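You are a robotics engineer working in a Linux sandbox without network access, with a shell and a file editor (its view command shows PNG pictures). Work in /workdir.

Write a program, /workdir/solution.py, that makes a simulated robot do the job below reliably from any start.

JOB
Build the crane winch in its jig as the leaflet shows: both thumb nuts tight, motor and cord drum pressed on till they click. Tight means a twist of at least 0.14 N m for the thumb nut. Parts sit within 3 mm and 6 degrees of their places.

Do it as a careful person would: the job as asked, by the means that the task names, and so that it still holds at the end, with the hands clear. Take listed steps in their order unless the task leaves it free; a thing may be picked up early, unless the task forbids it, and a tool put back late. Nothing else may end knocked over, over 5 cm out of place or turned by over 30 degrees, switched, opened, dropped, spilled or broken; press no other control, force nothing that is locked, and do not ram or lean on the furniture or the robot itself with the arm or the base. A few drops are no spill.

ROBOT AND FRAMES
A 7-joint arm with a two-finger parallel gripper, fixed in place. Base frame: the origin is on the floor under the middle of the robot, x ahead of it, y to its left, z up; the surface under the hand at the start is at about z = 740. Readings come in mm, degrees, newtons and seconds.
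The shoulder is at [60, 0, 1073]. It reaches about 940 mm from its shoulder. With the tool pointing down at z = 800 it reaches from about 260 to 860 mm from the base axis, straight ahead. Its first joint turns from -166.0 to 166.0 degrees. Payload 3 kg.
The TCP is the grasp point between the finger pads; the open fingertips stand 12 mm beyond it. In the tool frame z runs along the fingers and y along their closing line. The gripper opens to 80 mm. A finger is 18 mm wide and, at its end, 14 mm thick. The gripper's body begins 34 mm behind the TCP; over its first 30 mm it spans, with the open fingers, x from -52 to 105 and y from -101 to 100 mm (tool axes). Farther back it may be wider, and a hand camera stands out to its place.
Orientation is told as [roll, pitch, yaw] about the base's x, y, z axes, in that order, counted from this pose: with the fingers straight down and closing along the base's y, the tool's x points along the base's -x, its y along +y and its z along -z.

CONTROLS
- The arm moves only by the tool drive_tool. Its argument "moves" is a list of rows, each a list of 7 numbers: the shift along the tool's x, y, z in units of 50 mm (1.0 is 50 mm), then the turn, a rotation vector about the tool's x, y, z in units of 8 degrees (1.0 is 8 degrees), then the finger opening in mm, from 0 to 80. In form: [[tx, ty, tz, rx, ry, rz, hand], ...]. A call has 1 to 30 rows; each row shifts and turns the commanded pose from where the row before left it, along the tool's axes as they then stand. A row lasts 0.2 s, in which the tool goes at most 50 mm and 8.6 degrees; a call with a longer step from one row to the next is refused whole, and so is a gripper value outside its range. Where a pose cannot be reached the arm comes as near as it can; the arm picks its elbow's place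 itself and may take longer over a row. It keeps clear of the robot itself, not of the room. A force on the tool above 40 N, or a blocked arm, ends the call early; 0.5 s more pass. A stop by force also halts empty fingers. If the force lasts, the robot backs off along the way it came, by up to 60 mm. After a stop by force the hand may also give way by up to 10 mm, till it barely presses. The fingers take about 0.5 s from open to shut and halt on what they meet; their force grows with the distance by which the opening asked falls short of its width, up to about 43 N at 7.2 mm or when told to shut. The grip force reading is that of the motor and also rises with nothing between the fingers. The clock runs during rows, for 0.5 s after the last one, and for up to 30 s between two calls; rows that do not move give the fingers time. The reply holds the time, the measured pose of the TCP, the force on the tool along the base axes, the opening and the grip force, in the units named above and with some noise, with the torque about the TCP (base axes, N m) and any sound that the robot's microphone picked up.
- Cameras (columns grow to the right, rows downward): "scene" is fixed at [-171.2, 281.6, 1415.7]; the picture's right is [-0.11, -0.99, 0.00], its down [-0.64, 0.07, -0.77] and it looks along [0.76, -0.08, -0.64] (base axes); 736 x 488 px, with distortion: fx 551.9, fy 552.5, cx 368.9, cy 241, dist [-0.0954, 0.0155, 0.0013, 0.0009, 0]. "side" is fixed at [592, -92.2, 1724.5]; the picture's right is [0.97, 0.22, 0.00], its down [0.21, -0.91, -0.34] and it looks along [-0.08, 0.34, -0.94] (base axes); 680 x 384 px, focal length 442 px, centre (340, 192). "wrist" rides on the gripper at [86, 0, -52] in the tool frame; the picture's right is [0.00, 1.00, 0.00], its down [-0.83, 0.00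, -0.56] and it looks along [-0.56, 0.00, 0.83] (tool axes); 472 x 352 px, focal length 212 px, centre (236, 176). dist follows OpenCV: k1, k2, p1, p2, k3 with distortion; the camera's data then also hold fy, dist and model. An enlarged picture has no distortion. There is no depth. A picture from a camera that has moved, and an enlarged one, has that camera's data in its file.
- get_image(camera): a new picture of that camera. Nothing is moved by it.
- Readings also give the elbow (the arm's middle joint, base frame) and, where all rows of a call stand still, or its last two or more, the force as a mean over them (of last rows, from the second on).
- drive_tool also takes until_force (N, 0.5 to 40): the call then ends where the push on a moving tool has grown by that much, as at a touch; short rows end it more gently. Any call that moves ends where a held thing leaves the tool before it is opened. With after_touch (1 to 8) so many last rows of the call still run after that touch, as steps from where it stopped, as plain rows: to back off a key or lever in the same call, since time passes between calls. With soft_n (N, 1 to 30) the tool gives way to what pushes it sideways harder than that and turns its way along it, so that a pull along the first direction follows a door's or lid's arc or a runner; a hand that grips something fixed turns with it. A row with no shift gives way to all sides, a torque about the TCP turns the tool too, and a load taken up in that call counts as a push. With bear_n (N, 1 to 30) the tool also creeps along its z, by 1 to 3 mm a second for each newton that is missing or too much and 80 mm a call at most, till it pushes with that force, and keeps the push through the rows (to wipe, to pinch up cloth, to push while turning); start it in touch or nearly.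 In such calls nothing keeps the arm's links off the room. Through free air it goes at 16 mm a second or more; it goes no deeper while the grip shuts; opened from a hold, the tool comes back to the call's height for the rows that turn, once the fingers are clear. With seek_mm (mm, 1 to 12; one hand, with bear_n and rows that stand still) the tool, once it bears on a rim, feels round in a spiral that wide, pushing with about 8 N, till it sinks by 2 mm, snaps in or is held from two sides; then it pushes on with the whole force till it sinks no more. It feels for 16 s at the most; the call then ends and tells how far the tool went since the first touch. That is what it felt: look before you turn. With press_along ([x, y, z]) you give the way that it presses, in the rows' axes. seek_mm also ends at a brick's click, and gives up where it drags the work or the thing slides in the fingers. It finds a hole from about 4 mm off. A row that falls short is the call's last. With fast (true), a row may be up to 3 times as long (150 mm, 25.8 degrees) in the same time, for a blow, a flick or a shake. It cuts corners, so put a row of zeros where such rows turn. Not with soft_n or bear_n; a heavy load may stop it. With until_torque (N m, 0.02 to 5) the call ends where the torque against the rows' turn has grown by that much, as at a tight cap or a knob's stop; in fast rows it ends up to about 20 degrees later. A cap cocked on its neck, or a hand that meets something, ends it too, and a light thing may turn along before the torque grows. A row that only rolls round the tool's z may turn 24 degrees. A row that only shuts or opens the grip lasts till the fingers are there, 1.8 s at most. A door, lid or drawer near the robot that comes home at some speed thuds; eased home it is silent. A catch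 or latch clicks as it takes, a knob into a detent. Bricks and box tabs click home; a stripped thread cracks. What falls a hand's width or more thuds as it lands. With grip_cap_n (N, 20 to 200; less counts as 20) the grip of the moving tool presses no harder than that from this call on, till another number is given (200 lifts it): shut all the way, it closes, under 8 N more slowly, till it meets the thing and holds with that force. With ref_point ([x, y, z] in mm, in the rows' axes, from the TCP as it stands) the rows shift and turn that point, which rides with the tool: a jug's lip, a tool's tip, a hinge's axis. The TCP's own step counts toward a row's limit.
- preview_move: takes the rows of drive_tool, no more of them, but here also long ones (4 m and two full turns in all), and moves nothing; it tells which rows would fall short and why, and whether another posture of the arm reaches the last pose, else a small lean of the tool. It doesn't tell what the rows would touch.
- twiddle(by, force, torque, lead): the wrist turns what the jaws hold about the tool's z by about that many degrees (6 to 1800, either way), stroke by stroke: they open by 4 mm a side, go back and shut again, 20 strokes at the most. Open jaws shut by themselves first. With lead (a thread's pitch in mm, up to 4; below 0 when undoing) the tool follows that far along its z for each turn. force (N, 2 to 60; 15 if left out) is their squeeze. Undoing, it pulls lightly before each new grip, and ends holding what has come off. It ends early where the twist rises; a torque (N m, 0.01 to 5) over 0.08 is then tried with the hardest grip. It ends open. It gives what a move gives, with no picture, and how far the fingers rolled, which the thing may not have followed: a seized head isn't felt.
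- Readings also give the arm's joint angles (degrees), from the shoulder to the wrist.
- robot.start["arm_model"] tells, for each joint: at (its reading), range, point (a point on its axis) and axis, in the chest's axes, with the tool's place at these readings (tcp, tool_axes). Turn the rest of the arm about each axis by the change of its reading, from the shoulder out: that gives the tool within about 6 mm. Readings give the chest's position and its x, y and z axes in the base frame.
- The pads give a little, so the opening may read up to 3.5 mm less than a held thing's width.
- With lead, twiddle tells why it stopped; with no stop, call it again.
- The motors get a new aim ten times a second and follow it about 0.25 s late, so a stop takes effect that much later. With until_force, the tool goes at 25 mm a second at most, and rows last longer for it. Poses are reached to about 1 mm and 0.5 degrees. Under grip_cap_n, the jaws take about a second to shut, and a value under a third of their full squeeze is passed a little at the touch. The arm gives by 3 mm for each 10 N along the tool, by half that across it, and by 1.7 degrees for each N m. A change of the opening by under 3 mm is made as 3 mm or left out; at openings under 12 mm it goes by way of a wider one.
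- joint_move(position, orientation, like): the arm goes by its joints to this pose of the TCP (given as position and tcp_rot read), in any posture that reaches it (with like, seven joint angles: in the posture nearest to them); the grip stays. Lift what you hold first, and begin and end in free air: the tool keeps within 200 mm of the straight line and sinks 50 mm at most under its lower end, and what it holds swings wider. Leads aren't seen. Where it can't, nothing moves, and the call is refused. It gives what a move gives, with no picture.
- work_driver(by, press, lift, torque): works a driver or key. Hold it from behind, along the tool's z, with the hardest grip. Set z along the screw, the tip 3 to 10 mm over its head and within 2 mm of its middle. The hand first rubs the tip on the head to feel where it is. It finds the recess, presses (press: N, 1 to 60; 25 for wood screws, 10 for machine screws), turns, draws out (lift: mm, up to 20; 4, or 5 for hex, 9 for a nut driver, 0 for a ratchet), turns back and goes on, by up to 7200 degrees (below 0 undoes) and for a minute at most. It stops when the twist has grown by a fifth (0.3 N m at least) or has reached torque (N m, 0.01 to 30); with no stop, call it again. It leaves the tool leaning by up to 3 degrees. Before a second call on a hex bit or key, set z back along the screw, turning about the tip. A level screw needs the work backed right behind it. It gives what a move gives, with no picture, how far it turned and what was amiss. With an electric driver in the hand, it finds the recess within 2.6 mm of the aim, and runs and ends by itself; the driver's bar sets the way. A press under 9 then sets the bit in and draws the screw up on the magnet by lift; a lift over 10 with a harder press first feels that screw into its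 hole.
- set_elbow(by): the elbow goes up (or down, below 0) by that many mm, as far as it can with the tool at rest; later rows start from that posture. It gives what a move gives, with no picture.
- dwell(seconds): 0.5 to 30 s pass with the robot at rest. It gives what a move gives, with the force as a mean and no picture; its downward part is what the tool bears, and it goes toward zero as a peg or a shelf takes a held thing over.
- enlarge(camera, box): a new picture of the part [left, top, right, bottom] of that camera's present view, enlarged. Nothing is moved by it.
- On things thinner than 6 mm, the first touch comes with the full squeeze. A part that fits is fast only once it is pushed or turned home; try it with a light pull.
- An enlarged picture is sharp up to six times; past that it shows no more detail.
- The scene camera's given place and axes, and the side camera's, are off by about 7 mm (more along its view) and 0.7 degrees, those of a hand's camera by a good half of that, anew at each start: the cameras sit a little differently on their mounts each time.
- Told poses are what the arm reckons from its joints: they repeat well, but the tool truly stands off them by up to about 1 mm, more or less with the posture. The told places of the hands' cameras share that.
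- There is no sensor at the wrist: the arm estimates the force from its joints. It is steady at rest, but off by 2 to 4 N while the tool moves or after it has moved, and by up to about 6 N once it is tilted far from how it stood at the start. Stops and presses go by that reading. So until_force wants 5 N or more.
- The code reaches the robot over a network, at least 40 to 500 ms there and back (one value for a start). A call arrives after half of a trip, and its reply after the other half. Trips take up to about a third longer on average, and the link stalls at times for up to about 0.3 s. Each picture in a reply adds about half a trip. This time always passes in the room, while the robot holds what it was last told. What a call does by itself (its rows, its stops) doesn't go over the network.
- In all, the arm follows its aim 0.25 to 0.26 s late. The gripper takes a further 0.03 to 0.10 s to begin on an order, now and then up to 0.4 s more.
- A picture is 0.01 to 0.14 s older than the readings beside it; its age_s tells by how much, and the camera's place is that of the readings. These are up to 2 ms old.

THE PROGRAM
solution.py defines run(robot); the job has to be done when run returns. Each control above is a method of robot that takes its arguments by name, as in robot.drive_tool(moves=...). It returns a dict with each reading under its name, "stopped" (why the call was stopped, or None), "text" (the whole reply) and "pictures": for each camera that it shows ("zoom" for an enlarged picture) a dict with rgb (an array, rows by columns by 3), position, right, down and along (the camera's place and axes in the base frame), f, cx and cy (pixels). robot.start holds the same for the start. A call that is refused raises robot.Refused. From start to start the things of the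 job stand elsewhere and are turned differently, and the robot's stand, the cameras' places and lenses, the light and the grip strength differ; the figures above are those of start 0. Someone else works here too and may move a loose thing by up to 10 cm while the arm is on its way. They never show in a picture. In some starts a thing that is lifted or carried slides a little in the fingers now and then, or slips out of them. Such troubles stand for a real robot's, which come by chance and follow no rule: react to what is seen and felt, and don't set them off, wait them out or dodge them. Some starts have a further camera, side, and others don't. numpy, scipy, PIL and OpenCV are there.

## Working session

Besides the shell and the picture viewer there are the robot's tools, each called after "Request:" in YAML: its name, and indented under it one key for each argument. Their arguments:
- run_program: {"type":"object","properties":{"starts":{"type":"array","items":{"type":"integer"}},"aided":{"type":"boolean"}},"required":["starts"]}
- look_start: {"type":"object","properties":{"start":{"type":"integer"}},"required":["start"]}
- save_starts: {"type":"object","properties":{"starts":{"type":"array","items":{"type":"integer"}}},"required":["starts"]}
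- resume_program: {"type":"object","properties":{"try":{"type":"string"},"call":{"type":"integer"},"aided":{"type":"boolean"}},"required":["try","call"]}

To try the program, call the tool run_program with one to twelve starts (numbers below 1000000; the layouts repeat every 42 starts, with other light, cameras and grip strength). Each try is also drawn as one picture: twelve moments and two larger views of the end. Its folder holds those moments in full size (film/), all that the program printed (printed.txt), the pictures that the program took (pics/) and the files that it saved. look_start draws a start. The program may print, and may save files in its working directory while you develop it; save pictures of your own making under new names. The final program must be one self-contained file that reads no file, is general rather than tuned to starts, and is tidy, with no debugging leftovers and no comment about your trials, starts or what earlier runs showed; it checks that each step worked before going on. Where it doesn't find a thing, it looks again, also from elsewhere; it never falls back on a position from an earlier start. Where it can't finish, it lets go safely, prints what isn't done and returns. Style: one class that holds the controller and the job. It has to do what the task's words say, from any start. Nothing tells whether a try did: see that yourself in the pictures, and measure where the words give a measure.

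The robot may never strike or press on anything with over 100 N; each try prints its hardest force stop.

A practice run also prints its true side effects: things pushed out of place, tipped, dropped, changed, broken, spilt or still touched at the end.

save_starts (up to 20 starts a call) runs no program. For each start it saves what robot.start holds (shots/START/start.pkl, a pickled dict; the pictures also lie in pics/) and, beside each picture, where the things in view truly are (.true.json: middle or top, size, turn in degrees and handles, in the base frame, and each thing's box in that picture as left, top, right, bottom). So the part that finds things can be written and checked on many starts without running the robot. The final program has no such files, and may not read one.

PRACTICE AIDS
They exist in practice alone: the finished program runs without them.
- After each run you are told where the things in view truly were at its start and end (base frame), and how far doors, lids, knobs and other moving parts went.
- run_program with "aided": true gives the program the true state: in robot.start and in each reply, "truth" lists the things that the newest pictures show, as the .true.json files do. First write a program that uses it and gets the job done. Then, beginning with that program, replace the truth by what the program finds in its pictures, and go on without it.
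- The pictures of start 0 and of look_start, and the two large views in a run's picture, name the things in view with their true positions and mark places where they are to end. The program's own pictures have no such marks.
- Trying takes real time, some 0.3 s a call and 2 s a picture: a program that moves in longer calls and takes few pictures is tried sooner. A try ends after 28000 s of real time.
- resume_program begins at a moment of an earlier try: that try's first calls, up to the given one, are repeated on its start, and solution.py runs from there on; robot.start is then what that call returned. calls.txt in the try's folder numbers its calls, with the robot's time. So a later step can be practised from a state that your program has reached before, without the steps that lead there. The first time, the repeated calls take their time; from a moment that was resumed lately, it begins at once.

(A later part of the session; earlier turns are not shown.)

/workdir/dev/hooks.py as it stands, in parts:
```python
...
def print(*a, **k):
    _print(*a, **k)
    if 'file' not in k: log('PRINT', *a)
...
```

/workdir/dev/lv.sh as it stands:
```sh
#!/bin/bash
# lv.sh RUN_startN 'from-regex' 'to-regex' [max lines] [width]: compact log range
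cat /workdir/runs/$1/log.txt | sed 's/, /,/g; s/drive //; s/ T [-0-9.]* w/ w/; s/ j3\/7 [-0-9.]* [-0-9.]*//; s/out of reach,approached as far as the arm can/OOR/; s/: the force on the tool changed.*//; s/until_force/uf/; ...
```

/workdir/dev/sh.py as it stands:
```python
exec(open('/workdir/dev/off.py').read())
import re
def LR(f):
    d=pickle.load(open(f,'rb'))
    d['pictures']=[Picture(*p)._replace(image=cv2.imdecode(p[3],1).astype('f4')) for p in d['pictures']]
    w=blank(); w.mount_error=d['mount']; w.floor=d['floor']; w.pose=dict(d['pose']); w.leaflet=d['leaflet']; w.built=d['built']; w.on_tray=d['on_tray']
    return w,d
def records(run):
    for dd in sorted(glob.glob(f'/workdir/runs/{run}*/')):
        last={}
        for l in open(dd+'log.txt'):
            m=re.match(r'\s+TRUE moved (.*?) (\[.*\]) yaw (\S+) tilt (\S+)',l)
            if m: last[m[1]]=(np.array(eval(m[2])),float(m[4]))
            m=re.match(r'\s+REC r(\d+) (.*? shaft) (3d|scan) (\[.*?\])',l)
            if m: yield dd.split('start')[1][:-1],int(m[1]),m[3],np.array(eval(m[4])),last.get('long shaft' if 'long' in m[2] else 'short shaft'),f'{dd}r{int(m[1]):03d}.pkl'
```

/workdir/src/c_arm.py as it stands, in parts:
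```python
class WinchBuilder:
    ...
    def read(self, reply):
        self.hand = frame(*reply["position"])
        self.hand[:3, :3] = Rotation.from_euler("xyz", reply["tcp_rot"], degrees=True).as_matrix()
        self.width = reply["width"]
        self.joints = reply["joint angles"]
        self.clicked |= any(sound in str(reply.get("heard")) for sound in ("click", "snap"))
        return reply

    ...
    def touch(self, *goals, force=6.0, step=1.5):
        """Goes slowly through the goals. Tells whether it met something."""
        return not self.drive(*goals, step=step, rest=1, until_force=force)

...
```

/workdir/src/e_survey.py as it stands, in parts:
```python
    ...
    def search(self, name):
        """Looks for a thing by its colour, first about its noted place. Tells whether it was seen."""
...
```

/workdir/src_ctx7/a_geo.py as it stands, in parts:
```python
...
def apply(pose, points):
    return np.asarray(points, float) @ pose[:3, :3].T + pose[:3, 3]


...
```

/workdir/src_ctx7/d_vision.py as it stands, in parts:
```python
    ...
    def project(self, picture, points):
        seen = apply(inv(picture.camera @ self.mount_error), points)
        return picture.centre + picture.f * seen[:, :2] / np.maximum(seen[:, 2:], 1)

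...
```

```bash
cd /workdir && for s in 53 4 7 56; do echo "== $s"; grep "TRUE moved\|LAB\|GRIP\|PRINT\|FOUND\|>> fish" runs/036_start$s/log.txt | head -16 | cut -c1-160; done; dev/lv.sh 036_start4 'GRIP middle' 'PRINT' 14; dev/lv.sh 036_start56 'GRIP long' 'PRINT' 12; dev/lv.sh 036_start7 'GRIP middle' 'PRINT' 22
```

```text
== 53
LAB drops ['long shaft']
    TRUE moved winch case [-4.8, 0.6, 32.4] yaw 0.4 tilt 0
    TRUE moved short shaft [-20.4, 0.5, 29.4] yaw -149.6 tilt 0
PRINT Trying again: the middle shaft slipped out of the fingers.
    TRUE moved short shaft [20.6, 3.6, 14.4] yaw -169.6 tilt 90
   FOUND middle shaft at [20.0, 3.3, 15.3] tilt 90.0 yaw 98
>> fish_out middle shaft at [20.0, 3.3, 15.3] tilt 90.0 yaw 98
PRINT Trying again: the middle shaft lies where it cannot be gripped well.
   FOUND middle shaft at [20.4, 2.8, 15.3] tilt 90.0 yaw -82
>> fish_out middle shaft at [20.4, 2.8, 15.3] tilt 90.0 yaw -82
PRINT Trying again: the middle shaft lies where it cannot be gripped well.
   FOUND middle shaft at [20.4, 3.8, 15.2] tilt 90.0 yaw -83
   GRIP middle shaft at [20.4, 3.8, 15.2] tilt 90.0 yaw -83 pitch 30 roll -0 wrist 7 in-hand tilt 60 hold [13.2, -0.0, 30.1] (9, 4) 0.9s
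PRINT Trying again: the fingers missed the middle shaft.
   FOUND middle shaft at [20.9, 3.3, 15.3] tilt 90.0 yaw -83
>> fish_out middle shaft at [20.9, 3.3, 15.3] tilt 90.0 yaw -83
== 4
LAB drops ['middle shaft']
    TRUE moved winch case [-4.3, 1.0, 32.9] yaw -0.3 tilt 0
    TRUE moved short shaft [-19.9, 1.1, 29.9] yaw -105.3 tilt 0
PRINT Trying again: LAB dropped the middle shaft at row 14 of 16.
    TRUE moved short shaft [19.0, 1.6, 23.9] yaw -84.3 tilt 90
   FOUND middle shaft at [18.4, 1.5, 22.4] tilt 90.0 yaw 2
   GRIP middle shaft at [18.4, 1.5, 22.4] tilt 90.0 yaw 2 pitch -12 roll 0 wrist 107 in-hand tilt 78 hold [11.9, 0.0, 28.7] (16, 4) 2.8s
PRINT Trying again: the fingers missed the middle shaft.
   FOUND middle shaft at [18.9, 2.9, 24.4] tilt 90.0 yaw 5
   GRIP middle shaft at [18.9, 2.9, 24.4] tilt 90.0 yaw 5 pitch -26 roll 0 wrist -77 in-hand tilt 64 hold [-13.0, 0.0, 29.7] (9, 4) 2.8s
PRINT Trying again: the middle shaft has to be gripped anew.
    TRUE moved short shaft [-175.1, 60.0, 16.9] yaw -110.3 tilt 0
   FOUND middle shaft at [-175.8, 59.9, 17.1] tilt 0.0 yaw 178
   GRIP middle shaft at [-175.8, 59.9, 17.1] tilt 0.0 yaw 178 pitch -0 roll 0 wrist 101 in-hand tilt 0 hold [0.0, 0.0, 31.0] (20, 4) 0.2s
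   GRIP middle shaft at [-175.9, 60.0, 17.2] tilt 0.0 yaw 178 pitch -0 roll 0 wrist 101 in-hand tilt 0 hold [-0.0, 0.0, 31.0] (20, 4) 0.2s
    TRUE moved short shaft [3.5, 0.3, 29.9] yaw -96.3 tilt 0
== 7
LAB drops ['middle shaft']
    TRUE moved winch case [-4.9, -0.4, 32.6] yaw 0.1 tilt 0
    TRUE moved short shaft [-18.9, -0.4, 29.6] yaw -149.9 tilt 0
PRINT Trying again: LAB dropped the middle shaft at row 13 of 15.
    TRUE moved short shaft [14.1, 7.6, 20.6] yaw 124.1 tilt 113
   FOUND middle shaft at [12.9, 7.2, 21.7] tilt 61.6 yaw -141
   GRIP middle shaft at [12.9, 7.2, 21.7] tilt 61.6 yaw -141 pitch -12 roll 0 wrist 68 in-hand tilt 50 hold [-6.8, -0.0, 32.4] (16, 4) 4.4s
PRINT Trying again: the fingers missed the middle shaft.
   FOUND middle shaft at [12.9, 8.5, 18.4] tilt 63.4 yaw -141
   GRIP middle shaft at [12.9, 8.5, 18.4] tilt 63.4 yaw -141 pitch -12 roll 0 wrist 68 in-hand tilt 51 hold [-10.4, 0.0, 33.9] (16, 4) 1.6s
PRINT Trying again: the fingers missed the middle shaft.
    TRUE moved short shaft [14.1, 10.6, 20.6] yaw 128.1 tilt 111
   FOUND middle shaft at [12.3, 11.2, 17.7] tilt 66.7 yaw -143
   GRIP middle shaft at [12.3, 11.2, 17.7] tilt 66.7 yaw -143 pitch 15 roll 0 wrist 70 in-hand tilt 82 hold [-11.6, 0.0, 32.0] (9, 4) 1.2s
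PRINT Trying again: the middle shaft lies askew in the fingers.
    TRUE moved short shaft [-243.9, -1.7, 1.6] yaw -104.9 tilt 90
== 56
LAB drops ['long shaft']
    TRUE moved winch case [-5.6, 0.2, 32.4] yaw 0.4 tilt 0
    TRUE moved short shaft [-20.4, -0.7, 29.4] yaw 135.4 tilt 0
    TRUE moved short shaft [5.0, -0.5, 29.4] yaw -165.6 tilt 0
PRINT Trying again: LAB dropped the long shaft at row 7 of 14.
    TRUE moved long shaft [124.3, 27.9, 6.4] yaw 52.4 tilt 79
   FOUND long shaft at [119.3, 30.0, 6.9] tilt 90.0 yaw -22
   GRIP long shaft at [119.3, 30.0, 6.9] tilt 90.0 yaw -22 pitch 44 roll -15 wrist 129 in-hand tilt 44 hold [-12.7, 3.4, 50.1] (16, 4) 2.4s
PRINT Trying again: the fingers missed the long shaft.
   FOUND long shaft at [123.1, 28.1, 5.6] tilt 90.0 yaw 158
   GRIP long shaft at [123.1, 28.1, 5.6] tilt 90.0 yaw 158 pitch -12 roll 0 wrist -58 in-hand tilt 78 hold [8.1, 0.0, 46.7] (16, 4) 1.5s
PRINT Trying again: the long shaft has to be gripped anew.
    TRUE moved long shaft [104.4, -149.0, 1.4] yaw 75.4 tilt 90
   FOUND long shaft at [105.0, -150.2, 1.9] tilt 90.0 yaw 166
   GRIP long shaft at [105.0, -150.2, 1.9] tilt 90.0 yaw 166 pitch 45 roll -0 wrist 105 in-hand tilt 45 hold [11.8, 0.0, 50.1] (16, 4) 1.2s
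    TRUE moved long shaft [30.5, -0.3, 41.4] yaw -118.6 tilt 180
   GRIP middle shaft at [18.4,1.5,22.4] tilt 90.0 yaw 2 pitch -12 roll 0 wrist 107 in-hand tilt 78 hold [11.9,0.0,28.7] (16,4) 2.8s
#85 t164 n8  p [6.79,0.31,64.2] [0.1,-12.0,2.4] F [0.6,0.5,-0.8] w 16.0 g 0.1  
#86 t165 n1  p [6.72,0.67,54.3] [0.1,-11.9,2.4] F [0.3,1.0,-0.9] w 16.0 g 0.0  
#87 t167 n5 {'uf': 10} p [6.43,0.53,33.6] [0.1,-12.0,2.4] F [0.6,0.4,0.5] w 16.0 g 0.2  
#88 t169 n7  p [7.71,1.09,34.1] [0.1,-12.0,2.4] F [1.4,1.5,0.0] w 16.0 g 0.1  
#89 t171 n5 {'uf': 6.0} p [7.57,1.23,32.2] [0.1,-12.0,2.4] F [2.2,0.5,0.3] w 16.0 g 0.0  
#90 t172 n3  p [7.57,0.95,32.2] [0.0,-12.0,2.4] F [0.2,-0.4,-0.3] w 10.8 g 36.5  
PRINT Trying again: the fingers missed the middle shaft.
   GRIP middle shaft at [18.9,2.9,24.4] tilt 90.0 yaw 5 pitch -26 roll 0 wrist -77 in-hand tilt 64 hold [-13.0,0.0,29.7] (9,4) 2.8s
#99 t195 n11  p [30.78,3.36,66.3] [-0.4,-25.4,184.6] F [1.3,0.5,0.5] w 9.4 g 0.1  
#100 t196 n1  p [31.06,3.78,57.4] [-0.4,-25.4,184.6] F [1.2,0.8,-0.6] w 9.4 g 0.1  
#101 t197 n5 {'uf': 10} p [30.92,3.64,37.0] [-0.4,-25.4,184.6] F [1.9,-0.1,-0.3] w 9.4 g 0.1  
#102 t199 n5 {'uf': 6.0} p [31.06,3.64,36.4] [-0.4,-25.4,184.6] F [1.3,1.1,1.9] w 9.5 g 0.1  
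#103 t200 n3  p [31.55,3.56,36.4] [-0.3,-25.3,184.6] F [1.8,-2.0,2.7] w 2.3 g 36.7  
   GRIP long shaft at [119.3,30.0,6.9] tilt 90.0 yaw -22 pitch 44 roll -15 wrist 129 in-hand tilt 44 hold [-12.7,3.4,50.1] (16,4) 2.4s
#108 t199 n30  p [153.74,37.98,180.7] [-0.2,0.1,-20.6] F [0.1,-0.6,-3.2] w 15.9 g 0.1  
#109 t202 n13  p [140.18,25.51,49.3] [-20.9,43.7,-36.5] F [0.3,0.6,0.4] w 15.9 g 0.1  
#110 t203 n1  p [140.25,25.86,40.0] [-20.9,43.7,-36.5] F [-0.4,0.4,-0.4] w 15.9 g 0.2  
#111 t205 n5 {'uf': 10} p [140.1,25.72,19.6] [-20.9,43.7,-36.5] F [-1.3,-1.0,-0.2] w 15.9 g 0.4  
#112 t206 n5 {'uf': 6.0} p [140.1,25.86,19.3] [-20.6,43.8,-36.3] F [-0.9,0.3,5.0] w 15.9 g 0.1  
#113 t208 n3  p [140.95,26.01,19.9] [-21.1,43.7,-36.7] F [1.8,-0.6,6.9] w 0.0 g 28.9  
PRINT Trying again: the fingers missed the long shaft.
   GRIP long shaft at [123.1,28.1,5.6] tilt 90.0 yaw 158 pitch -12 roll 0 wrist -58 in-hand tilt 78 hold [8.1,0.0,46.7] (16,4) 1.5s
#122 t232 n14  p [139.64,21.97,47.6] [-0.2,-11.9,158.3] F [1.1,-0.8,-0.2] w 15.9 g 0.1  
#123 t232 n1  p [139.85,22.18,34.6] [-0.3,-11.9,158.3] F [0.2,-2.2,0.3] w 15.9 g 0.1  
#124 t234 n5 {'uf': 10} p [139.07,21.54,13.8] [-0.2,-11.9,158.3] F [-0.3,0.7,-0.4] w 15.9 g 0.1  
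   GRIP middle shaft at [12.9,7.2,21.7] tilt 61.6 yaw -141 pitch -12 roll 0 wrist 68 in-hand tilt 50 hold [-6.8,-0.0,32.4] (16,4) 4.4s
#87 t171 n28  p [5.42,0.91,71.6] [0.0,-12.1,38.8] F [-1.1,-1.4,0.8] w 16.3 g 0.1  
#88 t172 n2  p [5.62,0.81,55.2] [-0.1,-12.1,38.8] F [1.1,-0.9,1.3] w 16.3 g 0.0  
#89 t174 n5 {'uf': 10} p [5.72,1.11,35.1] [0.0,-12.1,38.8] F [-1.2,-0.8,0.4] w 16.3 g 0.1  
#90 t175 n5 {'uf': 6.0} p [5.92,0.91,33.0] [0.0,-12.1,38.8] F [-0.8,-1.0,1.5] w 16.3 g 0.2  
#91 t176 n3  p [5.92,0.91,33.0] [0.0,-12.1,38.8] F [-0.9,-0.8,1.5] w 10.8 g 42.9  
PRINT Trying again: the fingers missed the middle shaft.
   GRIP middle shaft at [12.9,8.5,18.4] tilt 63.4 yaw -141 pitch -12 roll 0 wrist 68 in-hand tilt 51 hold [-10.4,0.0,33.9] (16,4) 1.6s
#100 t203 n30  p [5.92,2.11,68.5] [-0.1,-12.1,38.7] F [0.7,-1.6,0.3] w 15.9 g 0.0  
#101 t203 n1  p [5.92,2.01,68.7] [-0.1,-12.1,38.7] F [0.7,-1.7,0.3] w 15.9 g 0.2  
#102 t204 n1  p [5.92,2.01,55.9] [-0.1,-12.1,38.7] F [-1.4,-2.0,0.7] w 15.9 g 0.0  
#103 t206 n5 {'uf': 10} p [5.92,2.31,35.4] [-0.1,-12.1,38.7] F [0.9,-1.4,0.5] w 15.9 g 0.0  
#104 t207 n5 {'uf': 6.0} p [6.02,2.11,33.7] [-0.1,-12.1,38.7] F [1.2,0.1,1.1] w 15.9 g 0.0  
#105 t209 n3  p [6.12,1.91,33.6] [-0.1,-12.1,38.7] F [0.4,-1.2,1.5] w 10.8 g 43.7  
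PRINT Trying again: the fingers missed the middle shaft.
   GRIP middle shaft at [12.3,11.2,17.7] tilt 66.7 yaw -143 pitch 15 roll 0 wrist 70 in-hand tilt 82 hold [-11.6,0.0,32.0] (9,4) 1.2s
#114 t233 n30  p [6.01,5.11,67.1] [-0.3,14.8,36.8] F [-0.3,-1.2,1.2] w 8.5 g 0.0  
#115 t234 n1  p [6.01,5.31,67.4] [-0.3,14.7,36.8] F [-0.3,-1.1,1.2] w 8.5 g 0.1  
#116 t235 n1  p [6.01,5.61,55.2] [-0.3,14.7,36.8] F [1.2,-0.9,0.8] w 8.5 g 0.0  
#117 t236 n5 {'uf': 10} p [5.91,5.81,35.2] [-0.3,14.7,36.8] F [0.1,-1.0,0.0] w 8.5 g 0.1  
#118 t238 n5 {'uf': 6.0} p [6.01,5.71,34.3] [-0.3,14.7,36.8] F [-0.1,-1.0,2.3] w 8.5 g 0.1  
#119 t239 n3  p [6.61,5.71,34.3] [-0.3,14.6,36.8] F [0.6,-2.0,3.0] w 2.6 g 43.3  
```

```bash
cd /workdir && grep -v "REC\|fit\|STATE\|comb\|>> pick" runs/036_start53/log.txt | sed 's/, /,/g; s/drive //; s/ T [-0-9.]* w/ w/; s/ j3\/7 [-0-9.]* [-0-9.]*//; s/: the force on the tool changed.*//; s/until_force/uf/; s/stopped in row/STOP/' | sed -n '/>> insert middle/,$p' | grep -v "w 80\|w 79" | cut -c1-135 | head -64
```

```text
>> insert middle shaft
#70 t126 n7  p [214.68,-42.98,62.0] [0.0,-0.2,25.7] F [0.6,2.2,-1.8] w 3.4 g 28.5  
#71 t129 n15  p [4.26,-0.18,88.8] [-0.2,-0.3,45.4] F [0.4,0.9,1.3] w 0.0 g 22.2 STOP 12: the held thing left the tool; the commanded po
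PRINT Trying again: the middle shaft slipped out of the fingers.
#72 t130 n3  p [4.47,-0.11,89.2] [-0.2,-0.2,45.4] F [1.4,1.1,0.6] w 10.1 g 0.1  
#73 t132 n5  p [4.4,-0.32,133.3] [-0.2,-0.2,45.4] F [0.7,0.8,0.0] w 10.1 g 0.1  
    TRUE moved short shaft [20.6,3.6,14.4] yaw -169.6 tilt 90
   FOUND middle shaft at [20.0,3.3,15.3] tilt 90.0 yaw 98
>> fish_out middle shaft at [20.0,3.3,15.3] tilt 90.0 yaw 98
#86 t179 n16  p [18.66,14.97,66.9] [0.1,0.1,90.1] F [-0.1,0.1,0.2] w 10.5 g 0.1  
#87 t181 n6  p [19.08,15.12,42.4] [0.1,0.1,90.1] F [1.0,1.3,-0.1] w 10.5 g 0.0  
#88 t183 n7  p [18.09,15.25,41.4] [0.1,0.1,90.1] F [-0.7,1.5,-0.3] w 10.5 g 0.1  
#89 t184 n7 {'uf': 8} p [18.09,14.97,33.8] [0.1,0.1,90.1] F [-0.2,1.6,0.7] w 10.3 g 0.1 STOP 6
<< fish_out None
PRINT Trying again: the middle shaft lies where it cannot be gripped well.
#90 t186 n5  p [18.38,14.83,78.7] [0.1,0.1,90.1] F [0.1,1.7,-1.8] w 10.5 g 0.1  
   FOUND middle shaft at [20.4,2.8,15.3] tilt 90.0 yaw -82
>> fish_out middle shaft at [20.4,2.8,15.3] tilt 90.0 yaw -82
#97 t225 n19  p [18.23,15.54,67.1] [0.0,-0.1,89.8] F [-0.1,1.1,-1.0] w 10.3 g 0.0  
#98 t226 n6  p [18.51,15.82,41.3] [0.0,-0.1,89.8] F [0.3,0.8,-1.0] w 10.3 g 0.0  
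#99 t229 n7  p [18.73,15.04,41.2] [0.0,-0.1,89.8] F [0.9,0.5,-0.1] w 10.3 g 0.2  
#100 t231 n7  p [18.94,15.4,41.5] [0.0,-0.1,89.8] F [-0.7,1.3,-0.6] w 10.3 g 0.0  
#101 t232 n7 {'uf': 8} p [18.87,15.19,33.9] [0.0,-0.1,89.8] F [-0.1,0.5,0.4] w 10.3 g 0.1 STOP 5
<< fish_out None
PRINT Trying again: the middle shaft lies where it cannot be gripped well.
#102 t234 n5  p [19.08,15.26,78.6] [0.0,-0.1,89.8] F [0.1,2.3,0.1] w 10.3 g 0.1  
   FOUND middle shaft at [20.4,3.8,15.2] tilt 90.0 yaw -83
   GRIP middle shaft at [20.4,3.8,15.2] tilt 90.0 yaw -83 pitch 30 roll -0 wrist 7 in-hand tilt 60 hold [13.2,-0.0,30.1] (9,4) 0.9s
#109 t256 n24  p [18.58,16.17,56.8] [0.2,30.0,97.8] F [-0.3,-0.2,-0.4] w 8.4 g 0.1  
#110 t257 n1  p [18.51,16.53,48.5] [0.2,30.0,97.8] F [-1.0,0.6,0.0] w 8.4 g 0.0  
#111 t259 n5 {'uf': 10} p [18.65,16.95,30.9] [0.3,30.1,97.8] F [-1.9,0.3,5.3] w 8.4 g 0.5  
#112 t261 n5 {'uf': 6.0} p [19.07,17.52,30.7] [0.3,30.1,97.8] F [-1.2,0.6,0.4] w 8.4 g 0.1 STOP 5
#113 t262 n3  p [18.78,17.66,31.4] [0.2,30.0,97.8] F [-1.0,0.6,1.7] w 0.0 g 19.8  
PRINT Trying again: the fingers missed the middle shaft.
#114 t264 n3  p [18.93,17.52,30.3] [0.3,30.0,97.8] F [0.2,-0.1,-0.2] w 10.1 g 0.1  
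#115 t265 n5  p [19.0,17.45,75.2] [0.2,30.0,97.8] F [-0.1,0.2,-0.8] w 10.1 g 0.1  
   FOUND middle shaft at [20.9,3.3,15.3] tilt 90.0 yaw -83
>> fish_out middle shaft at [20.9,3.3,15.3] tilt 90.0 yaw -83
#122 t304 n19  p [19.51,15.26,66.8] [0.2,-0.1,89.8] F [0.2,1.9,-1.4] w 10.1 g 0.0  
#123 t306 n6  p [19.57,15.62,41.9] [0.2,-0.1,89.8] F [1.6,1.4,0.2] w 10.1 g 0.0  
#124 t307 n7 {'uf': 8} p [19.57,15.47,33.9] [0.2,0.0,89.8] F [0.8,1.5,1.0] w 9.9 g 0.0 STOP 6
<< fish_out None
PRINT Trying again: the middle shaft lies where it cannot be gripped well.
#125 t309 n5  p [19.15,15.9,78.6] [0.2,-0.1,89.8] F [0.0,1.6,-0.5] w 10.1 g 0.0  
   FOUND middle shaft at [20.9,3.3,15.3] tilt 90.0 yaw -81
>> fish_out middle shaft at [20.9,3.3,15.3] tilt 90.0 yaw -81
#132 t351 n19  p [18.3,15.75,66.4] [-0.3,0.0,90.1] F [-0.9,1.1,0.2] w 10.7 g 0.0  
#133 t353 n6  p [18.65,15.82,42.2] [-0.3,0.0,90.1] F [-1.4,1.5,0.3] w 10.7 g 0.0  
#134 t355 n7  p [19.15,14.76,41.8] [-0.3,0.0,90.1] F [-0.1,1.4,-0.8] w 10.7 g 0.0  
#135 t357 n7  p [19.15,14.91,41.6] [-0.3,0.0,90.1] F [-0.1,1.2,0.7] w 10.7 g 0.1  
#136 t359 n7 {'uf': 8} p [19.65,15.12,33.9] [-0.2,0.1,90.1] F [0.8,0.3,0.9] w 10.7 g 0.0 STOP 6
<< fish_out None
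PRINT Trying again: the middle shaft lies where it cannot be gripped well.
#137 t360 n5  p [19.43,15.47,78.7] [-0.2,0.1,90.1] F [0.4,1.8,0.1] w 10.7 g 0.1  
   FOUND middle shaft at [20.9,3.3,15.2] tilt 90.0 yaw 98
>> fish_out middle shaft at [20.9,3.3,15.2] tilt 90.0 yaw 98
#144 t400 n19  p [18.51,15.82,66.2] [-0.1,0.0,90.0] F [0.8,1.4,0.4] w 10.9 g 0.1  
#145 t402 n6  p [19.01,15.89,41.4] [-0.1,0.0,90.0] F [1.1,1.6,0.2] w 10.9 g 0.0  
#146 t404 n7  p [19.08,14.98,41.4] [-0.1,0.0,90.0] F [0.1,1.8,0.5] w 10.9 g 0.1  
#147 t405 n7 {'uf': 8} p [19.15,14.91,33.7] [-0.1,0.0,90.0] F [-1.1,1.5,1.6] w 11.1 g 0.0 STOP 6
<< fish_out None
PRINT Trying again: the middle shaft lies where it cannot be gripped well.
#148 t407 n5  p [18.8,14.97,78.4] [-0.1,0.0,90.0] F [-0.2,0.5,0.0] w 10.9 g 0.1  
   FOUND middle shaft at [20.9,3.3,15.3] tilt 90.0 yaw -83
```

```bash
cd /workdir && grep "REC.*scan" runs/036_start45/log.txt | head -9 | cut -c1-130; python - <<'PY'
exec(open('/workdir/dev/sh.py').read())
ims=[]
for f in sorted(glob.glob('/workdir/runs/036_start45/r*.pkl')):
    w,d=LR(f); pt=apply(inv(w.floor),d['args'][0])
    if abs(pt[0]-27)<100 and pt[1]>50 and d['args'][2]==0:
        p=d['pictures'][0]; im=np.clip(p.image,0,255).astype('u1')[...,::-1].copy()
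        uv=w.project(p,apply(w.floor,[(27.1,180.5,2.2)]))[0]; cv2.circle(im,np.int32(uv),40,(0,0,255),1); ims.append(im[::-1,::-1])
L=apply(inv(w.floor),w.leaflet); print(L[(abs(L[:,0]-30)<25)&(L[:,2]<1)])
cv2.imwrite('dev/m1.png',np.hstack(ims[:3]))
PY
```

```text
   REC r63 left shaft scan [27.0, 3.0, 15.0] score 0.43 at [95.1, 43.0, 15.0] tilt 9.0 yaw -154 1.1s
   REC r65 left shaft scan [65.0, 60.0, 15.0] score 0.52 at [95.7, 44.1, 15.0] tilt 9.0 yaw -154 0.8s
   REC r73 left shaft scan [65.0, -70.0, 15.0] score 0.47 at [96.9, -40.6, 15.0] tilt 0.0 yaw 0 1.2s
   REC r81 left shaft scan [-65.0, 60.0, 15.0] score 0.48 at [-91.6, 43.9, 15.0] tilt 9.0 yaw -154 1.0s
   REC r89 left shaft scan [-65.0, -70.0, 15.0] score 0.39 at [-94.4, -38.1, 15.0] tilt 9.0 yaw 52 1.0s
   REC r91 left shaft scan [65.0, 170.0, 15.0] score -1.00 at [65.0, 170.0, 15.0] tilt 0.0 yaw 0 0.7s
   REC r93 left shaft scan [195.0, 60.0, 15.0] score 0.21 at [256.4, 21.5, 15.0] tilt 27.0 yaw 0 0.8s
   REC r95 left shaft scan [195.0, -70.0, 15.0] score 0.38 at [191.0, -71.3, 15.0] tilt 27.0 yaw -57 1.0s
   REC r97 left shaft scan [-65.0, 170.0, 15.0] score -1.00 at [-65.0, 170.0, 15.0] tilt 0.0 yaw 0 0.9s
[[ 10.  183.7   0. ]
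 [ 20.  183.4   0. ]
 [ 30.  183.1   0. ]
 [ 40.  182.8   0. ]
 [ 50.  182.5   0. ]]
```

View /workdir/dev/m1.png

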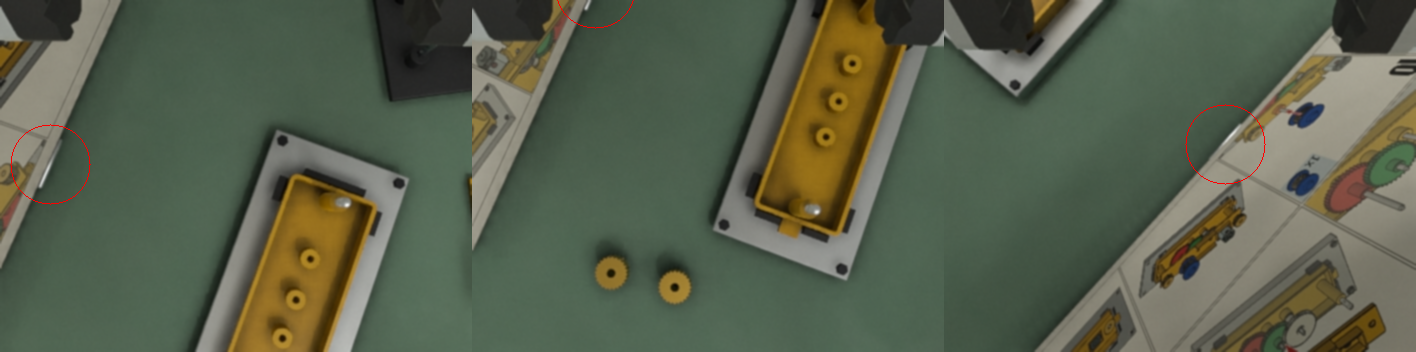

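```bash
cd /workdir && grep -h "REC.*scan.* 170.0" runs/03[0-3]*/log.txt | cut -c1-120 | head -20; echo; grep -h "TRUE moved" runs/02[5-9]*/log.txt runs/03*/log.txt | python -c "
import sys,re
for l in sys.stdin:
    m=re.search(r'moved (.*?) \[(.*?), (.*?), (.*?)\].*tilt (\S+)',l)
    if float(m[3])>110 or float(m[3])<-230 or abs(float(m[2]))>340: print(l.strip())
" | sort | uniq | head -30
```

```text
   REC r461 left shaft scan [-65.0, 170.0, 15.0] score 0.38 at [-77.2, 191.7, 15.0] tilt 27.0 yaw 7 1.5s
   REC r506 left shaft scan [-65.0, 170.0, 15.0] score 0.41 at [-79.1, 193.6, 15.0] tilt 18.0 yaw -177 2.4s
   REC r508 left shaft scan [-195.0, 170.0, 15.0] score 0.33 at [-214.8, 191.7, 15.0] tilt 81.0 yaw 180 2.1s
   REC r449 left shaft scan [-325.0, 170.0, 15.0] score 0.13 at [-407.0, 174.8, 15.0] tilt 18.0 yaw 100 1.4s
   REC r473 left shaft scan [-195.0, 170.0, 15.0] score 0.35 at [-195.0, 183.2, 15.0] tilt 81.0 yaw 180 1.6s
   REC r186 green gear scan [65.0, 170.0, 15.0] score 0.13 at [59.2, 253.0, 15.0] tilt 60.0 yaw -92 2.0s
   REC r192 green gear scan [-65.0, 170.0, 15.0] score 0.15 at [-57.6, 247.3, 15.0] tilt 60.0 yaw -75 2.0s
   REC r202 green gear scan [195.0, 170.0, 15.0] score 0.08 at [199.6, 221.9, 15.0] tilt 60.0 yaw -75 1.9s
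   REC r208 green gear scan [-195.0, 170.0, 15.0] score -0.02 at [-127.2, 198.4, 15.0] tilt 60.0 yaw -6 1.9s
   REC r48 case scan [-65.0, 170.0, 15.0] score -0.91 at [-67.0, 202.1, 15.0] tilt 0.0 yaw 0 4.8s
   REC r52 case scan [-195.0, 170.0, 15.0] score -0.91 at [-180.0, 196.4, 15.0] tilt 9.0 yaw -175 4.8s
   REC r59 case scan [65.0, 170.0, 15.0] score -0.89 at [23.4, 207.6, 15.0] tilt 9.0 yaw 5 5.4s
   REC r70 case scan [-325.0, 170.0, 15.0] score -1.04 at [-255.3, 194.7, 15.0] tilt 9.0 yaw 0 5.9s
   REC r80 case scan [195.0, 170.0, 15.0] score -1.04 at [144.0, 213.2, 15.0] tilt 0.0 yaw -175 5.1s
   REC r90 case scan [325.0, 170.0, 15.0] score -1.09 at [379.8, 138.1, 15.0] tilt 9.0 yaw 90 5.3s
   REC r106 case scan [-65.0, 170.0, 15.0] score -0.87 at [-74.5, 205.8, 15.0] tilt 17.0 yaw 5 3.9s
   REC r110 case scan [-195.0, 170.0, 15.0] score -0.89 at [-240.3, 203.8, 15.0] tilt 17.0 yaw 0 4.0s
   REC r116 case scan [65.0, 170.0, 15.0] score -0.85 at [25.3, 213.3, 15.0] tilt 9.0 yaw -175 3.6s
   REC r126 case scan [-325.0, 170.0, 15.0] score -1.03 at [-264.7, 200.3, 15.0] tilt 17.0 yaw 5 3.6s
   REC r134 case scan [195.0, 170.0, 15.0] score -1.09 at [149.6, 218.9, 15.0] tilt 17.0 yaw -180 3.7s

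TRUE moved cord drum [21.8, 118.1, 11.9] yaw 147.7 tilt 0
TRUE moved cord drum [28.2, 136.3, 11.5] yaw -149.0 tilt 0
TRUE moved cord drum [312.9, -593.7, -728.2] yaw -78.8 tilt 0
TRUE moved leaflet [-109.9, 258.7, 132.5] yaw -1.0 tilt 0
TRUE moved leaflet [-109.9, 262.7, 132.5] yaw -2.0 tilt 0
TRUE moved short shaft [217.2, 117.8, 22.7] yaw 163.1 tilt 0
TRUE moved short shaft [27.1, 180.5, 2.2] yaw 89.1 tilt 90
TRUE moved spacer [-4.3, 167.4, 6.5] yaw -178.0 tilt 90
TRUE moved spacer [101.9, 165.1, 6.9] yaw -109.3 tilt 90
TRUE moved spacer [32.8, 184.8, 3.4] yaw 10.8 tilt 0
TRUE moved spacer [516.1, -354.1, -733.7] yaw 82.1 tilt 90
TRUE moved spacer [90.4, 145.0, 3.7] yaw 145.9 tilt 0
TRUE moved thumb nut [15.7, 118.4, 6.4] yaw 76.8 tilt 0
TRUE moved thumb nut [25.2, 149.3, 5.9] yaw -88.0 tilt 0
TRUE moved thumb nut [74.8, 135.2, 9.4] yaw 94.2 tilt 90
TRUE moved winch motor [-90.7, 117.9, 6.3] yaw 169.1 tilt 90
TRUE moved winch motor [28.4, 135.3, 6.4] yaw 52.8 tilt 90
```

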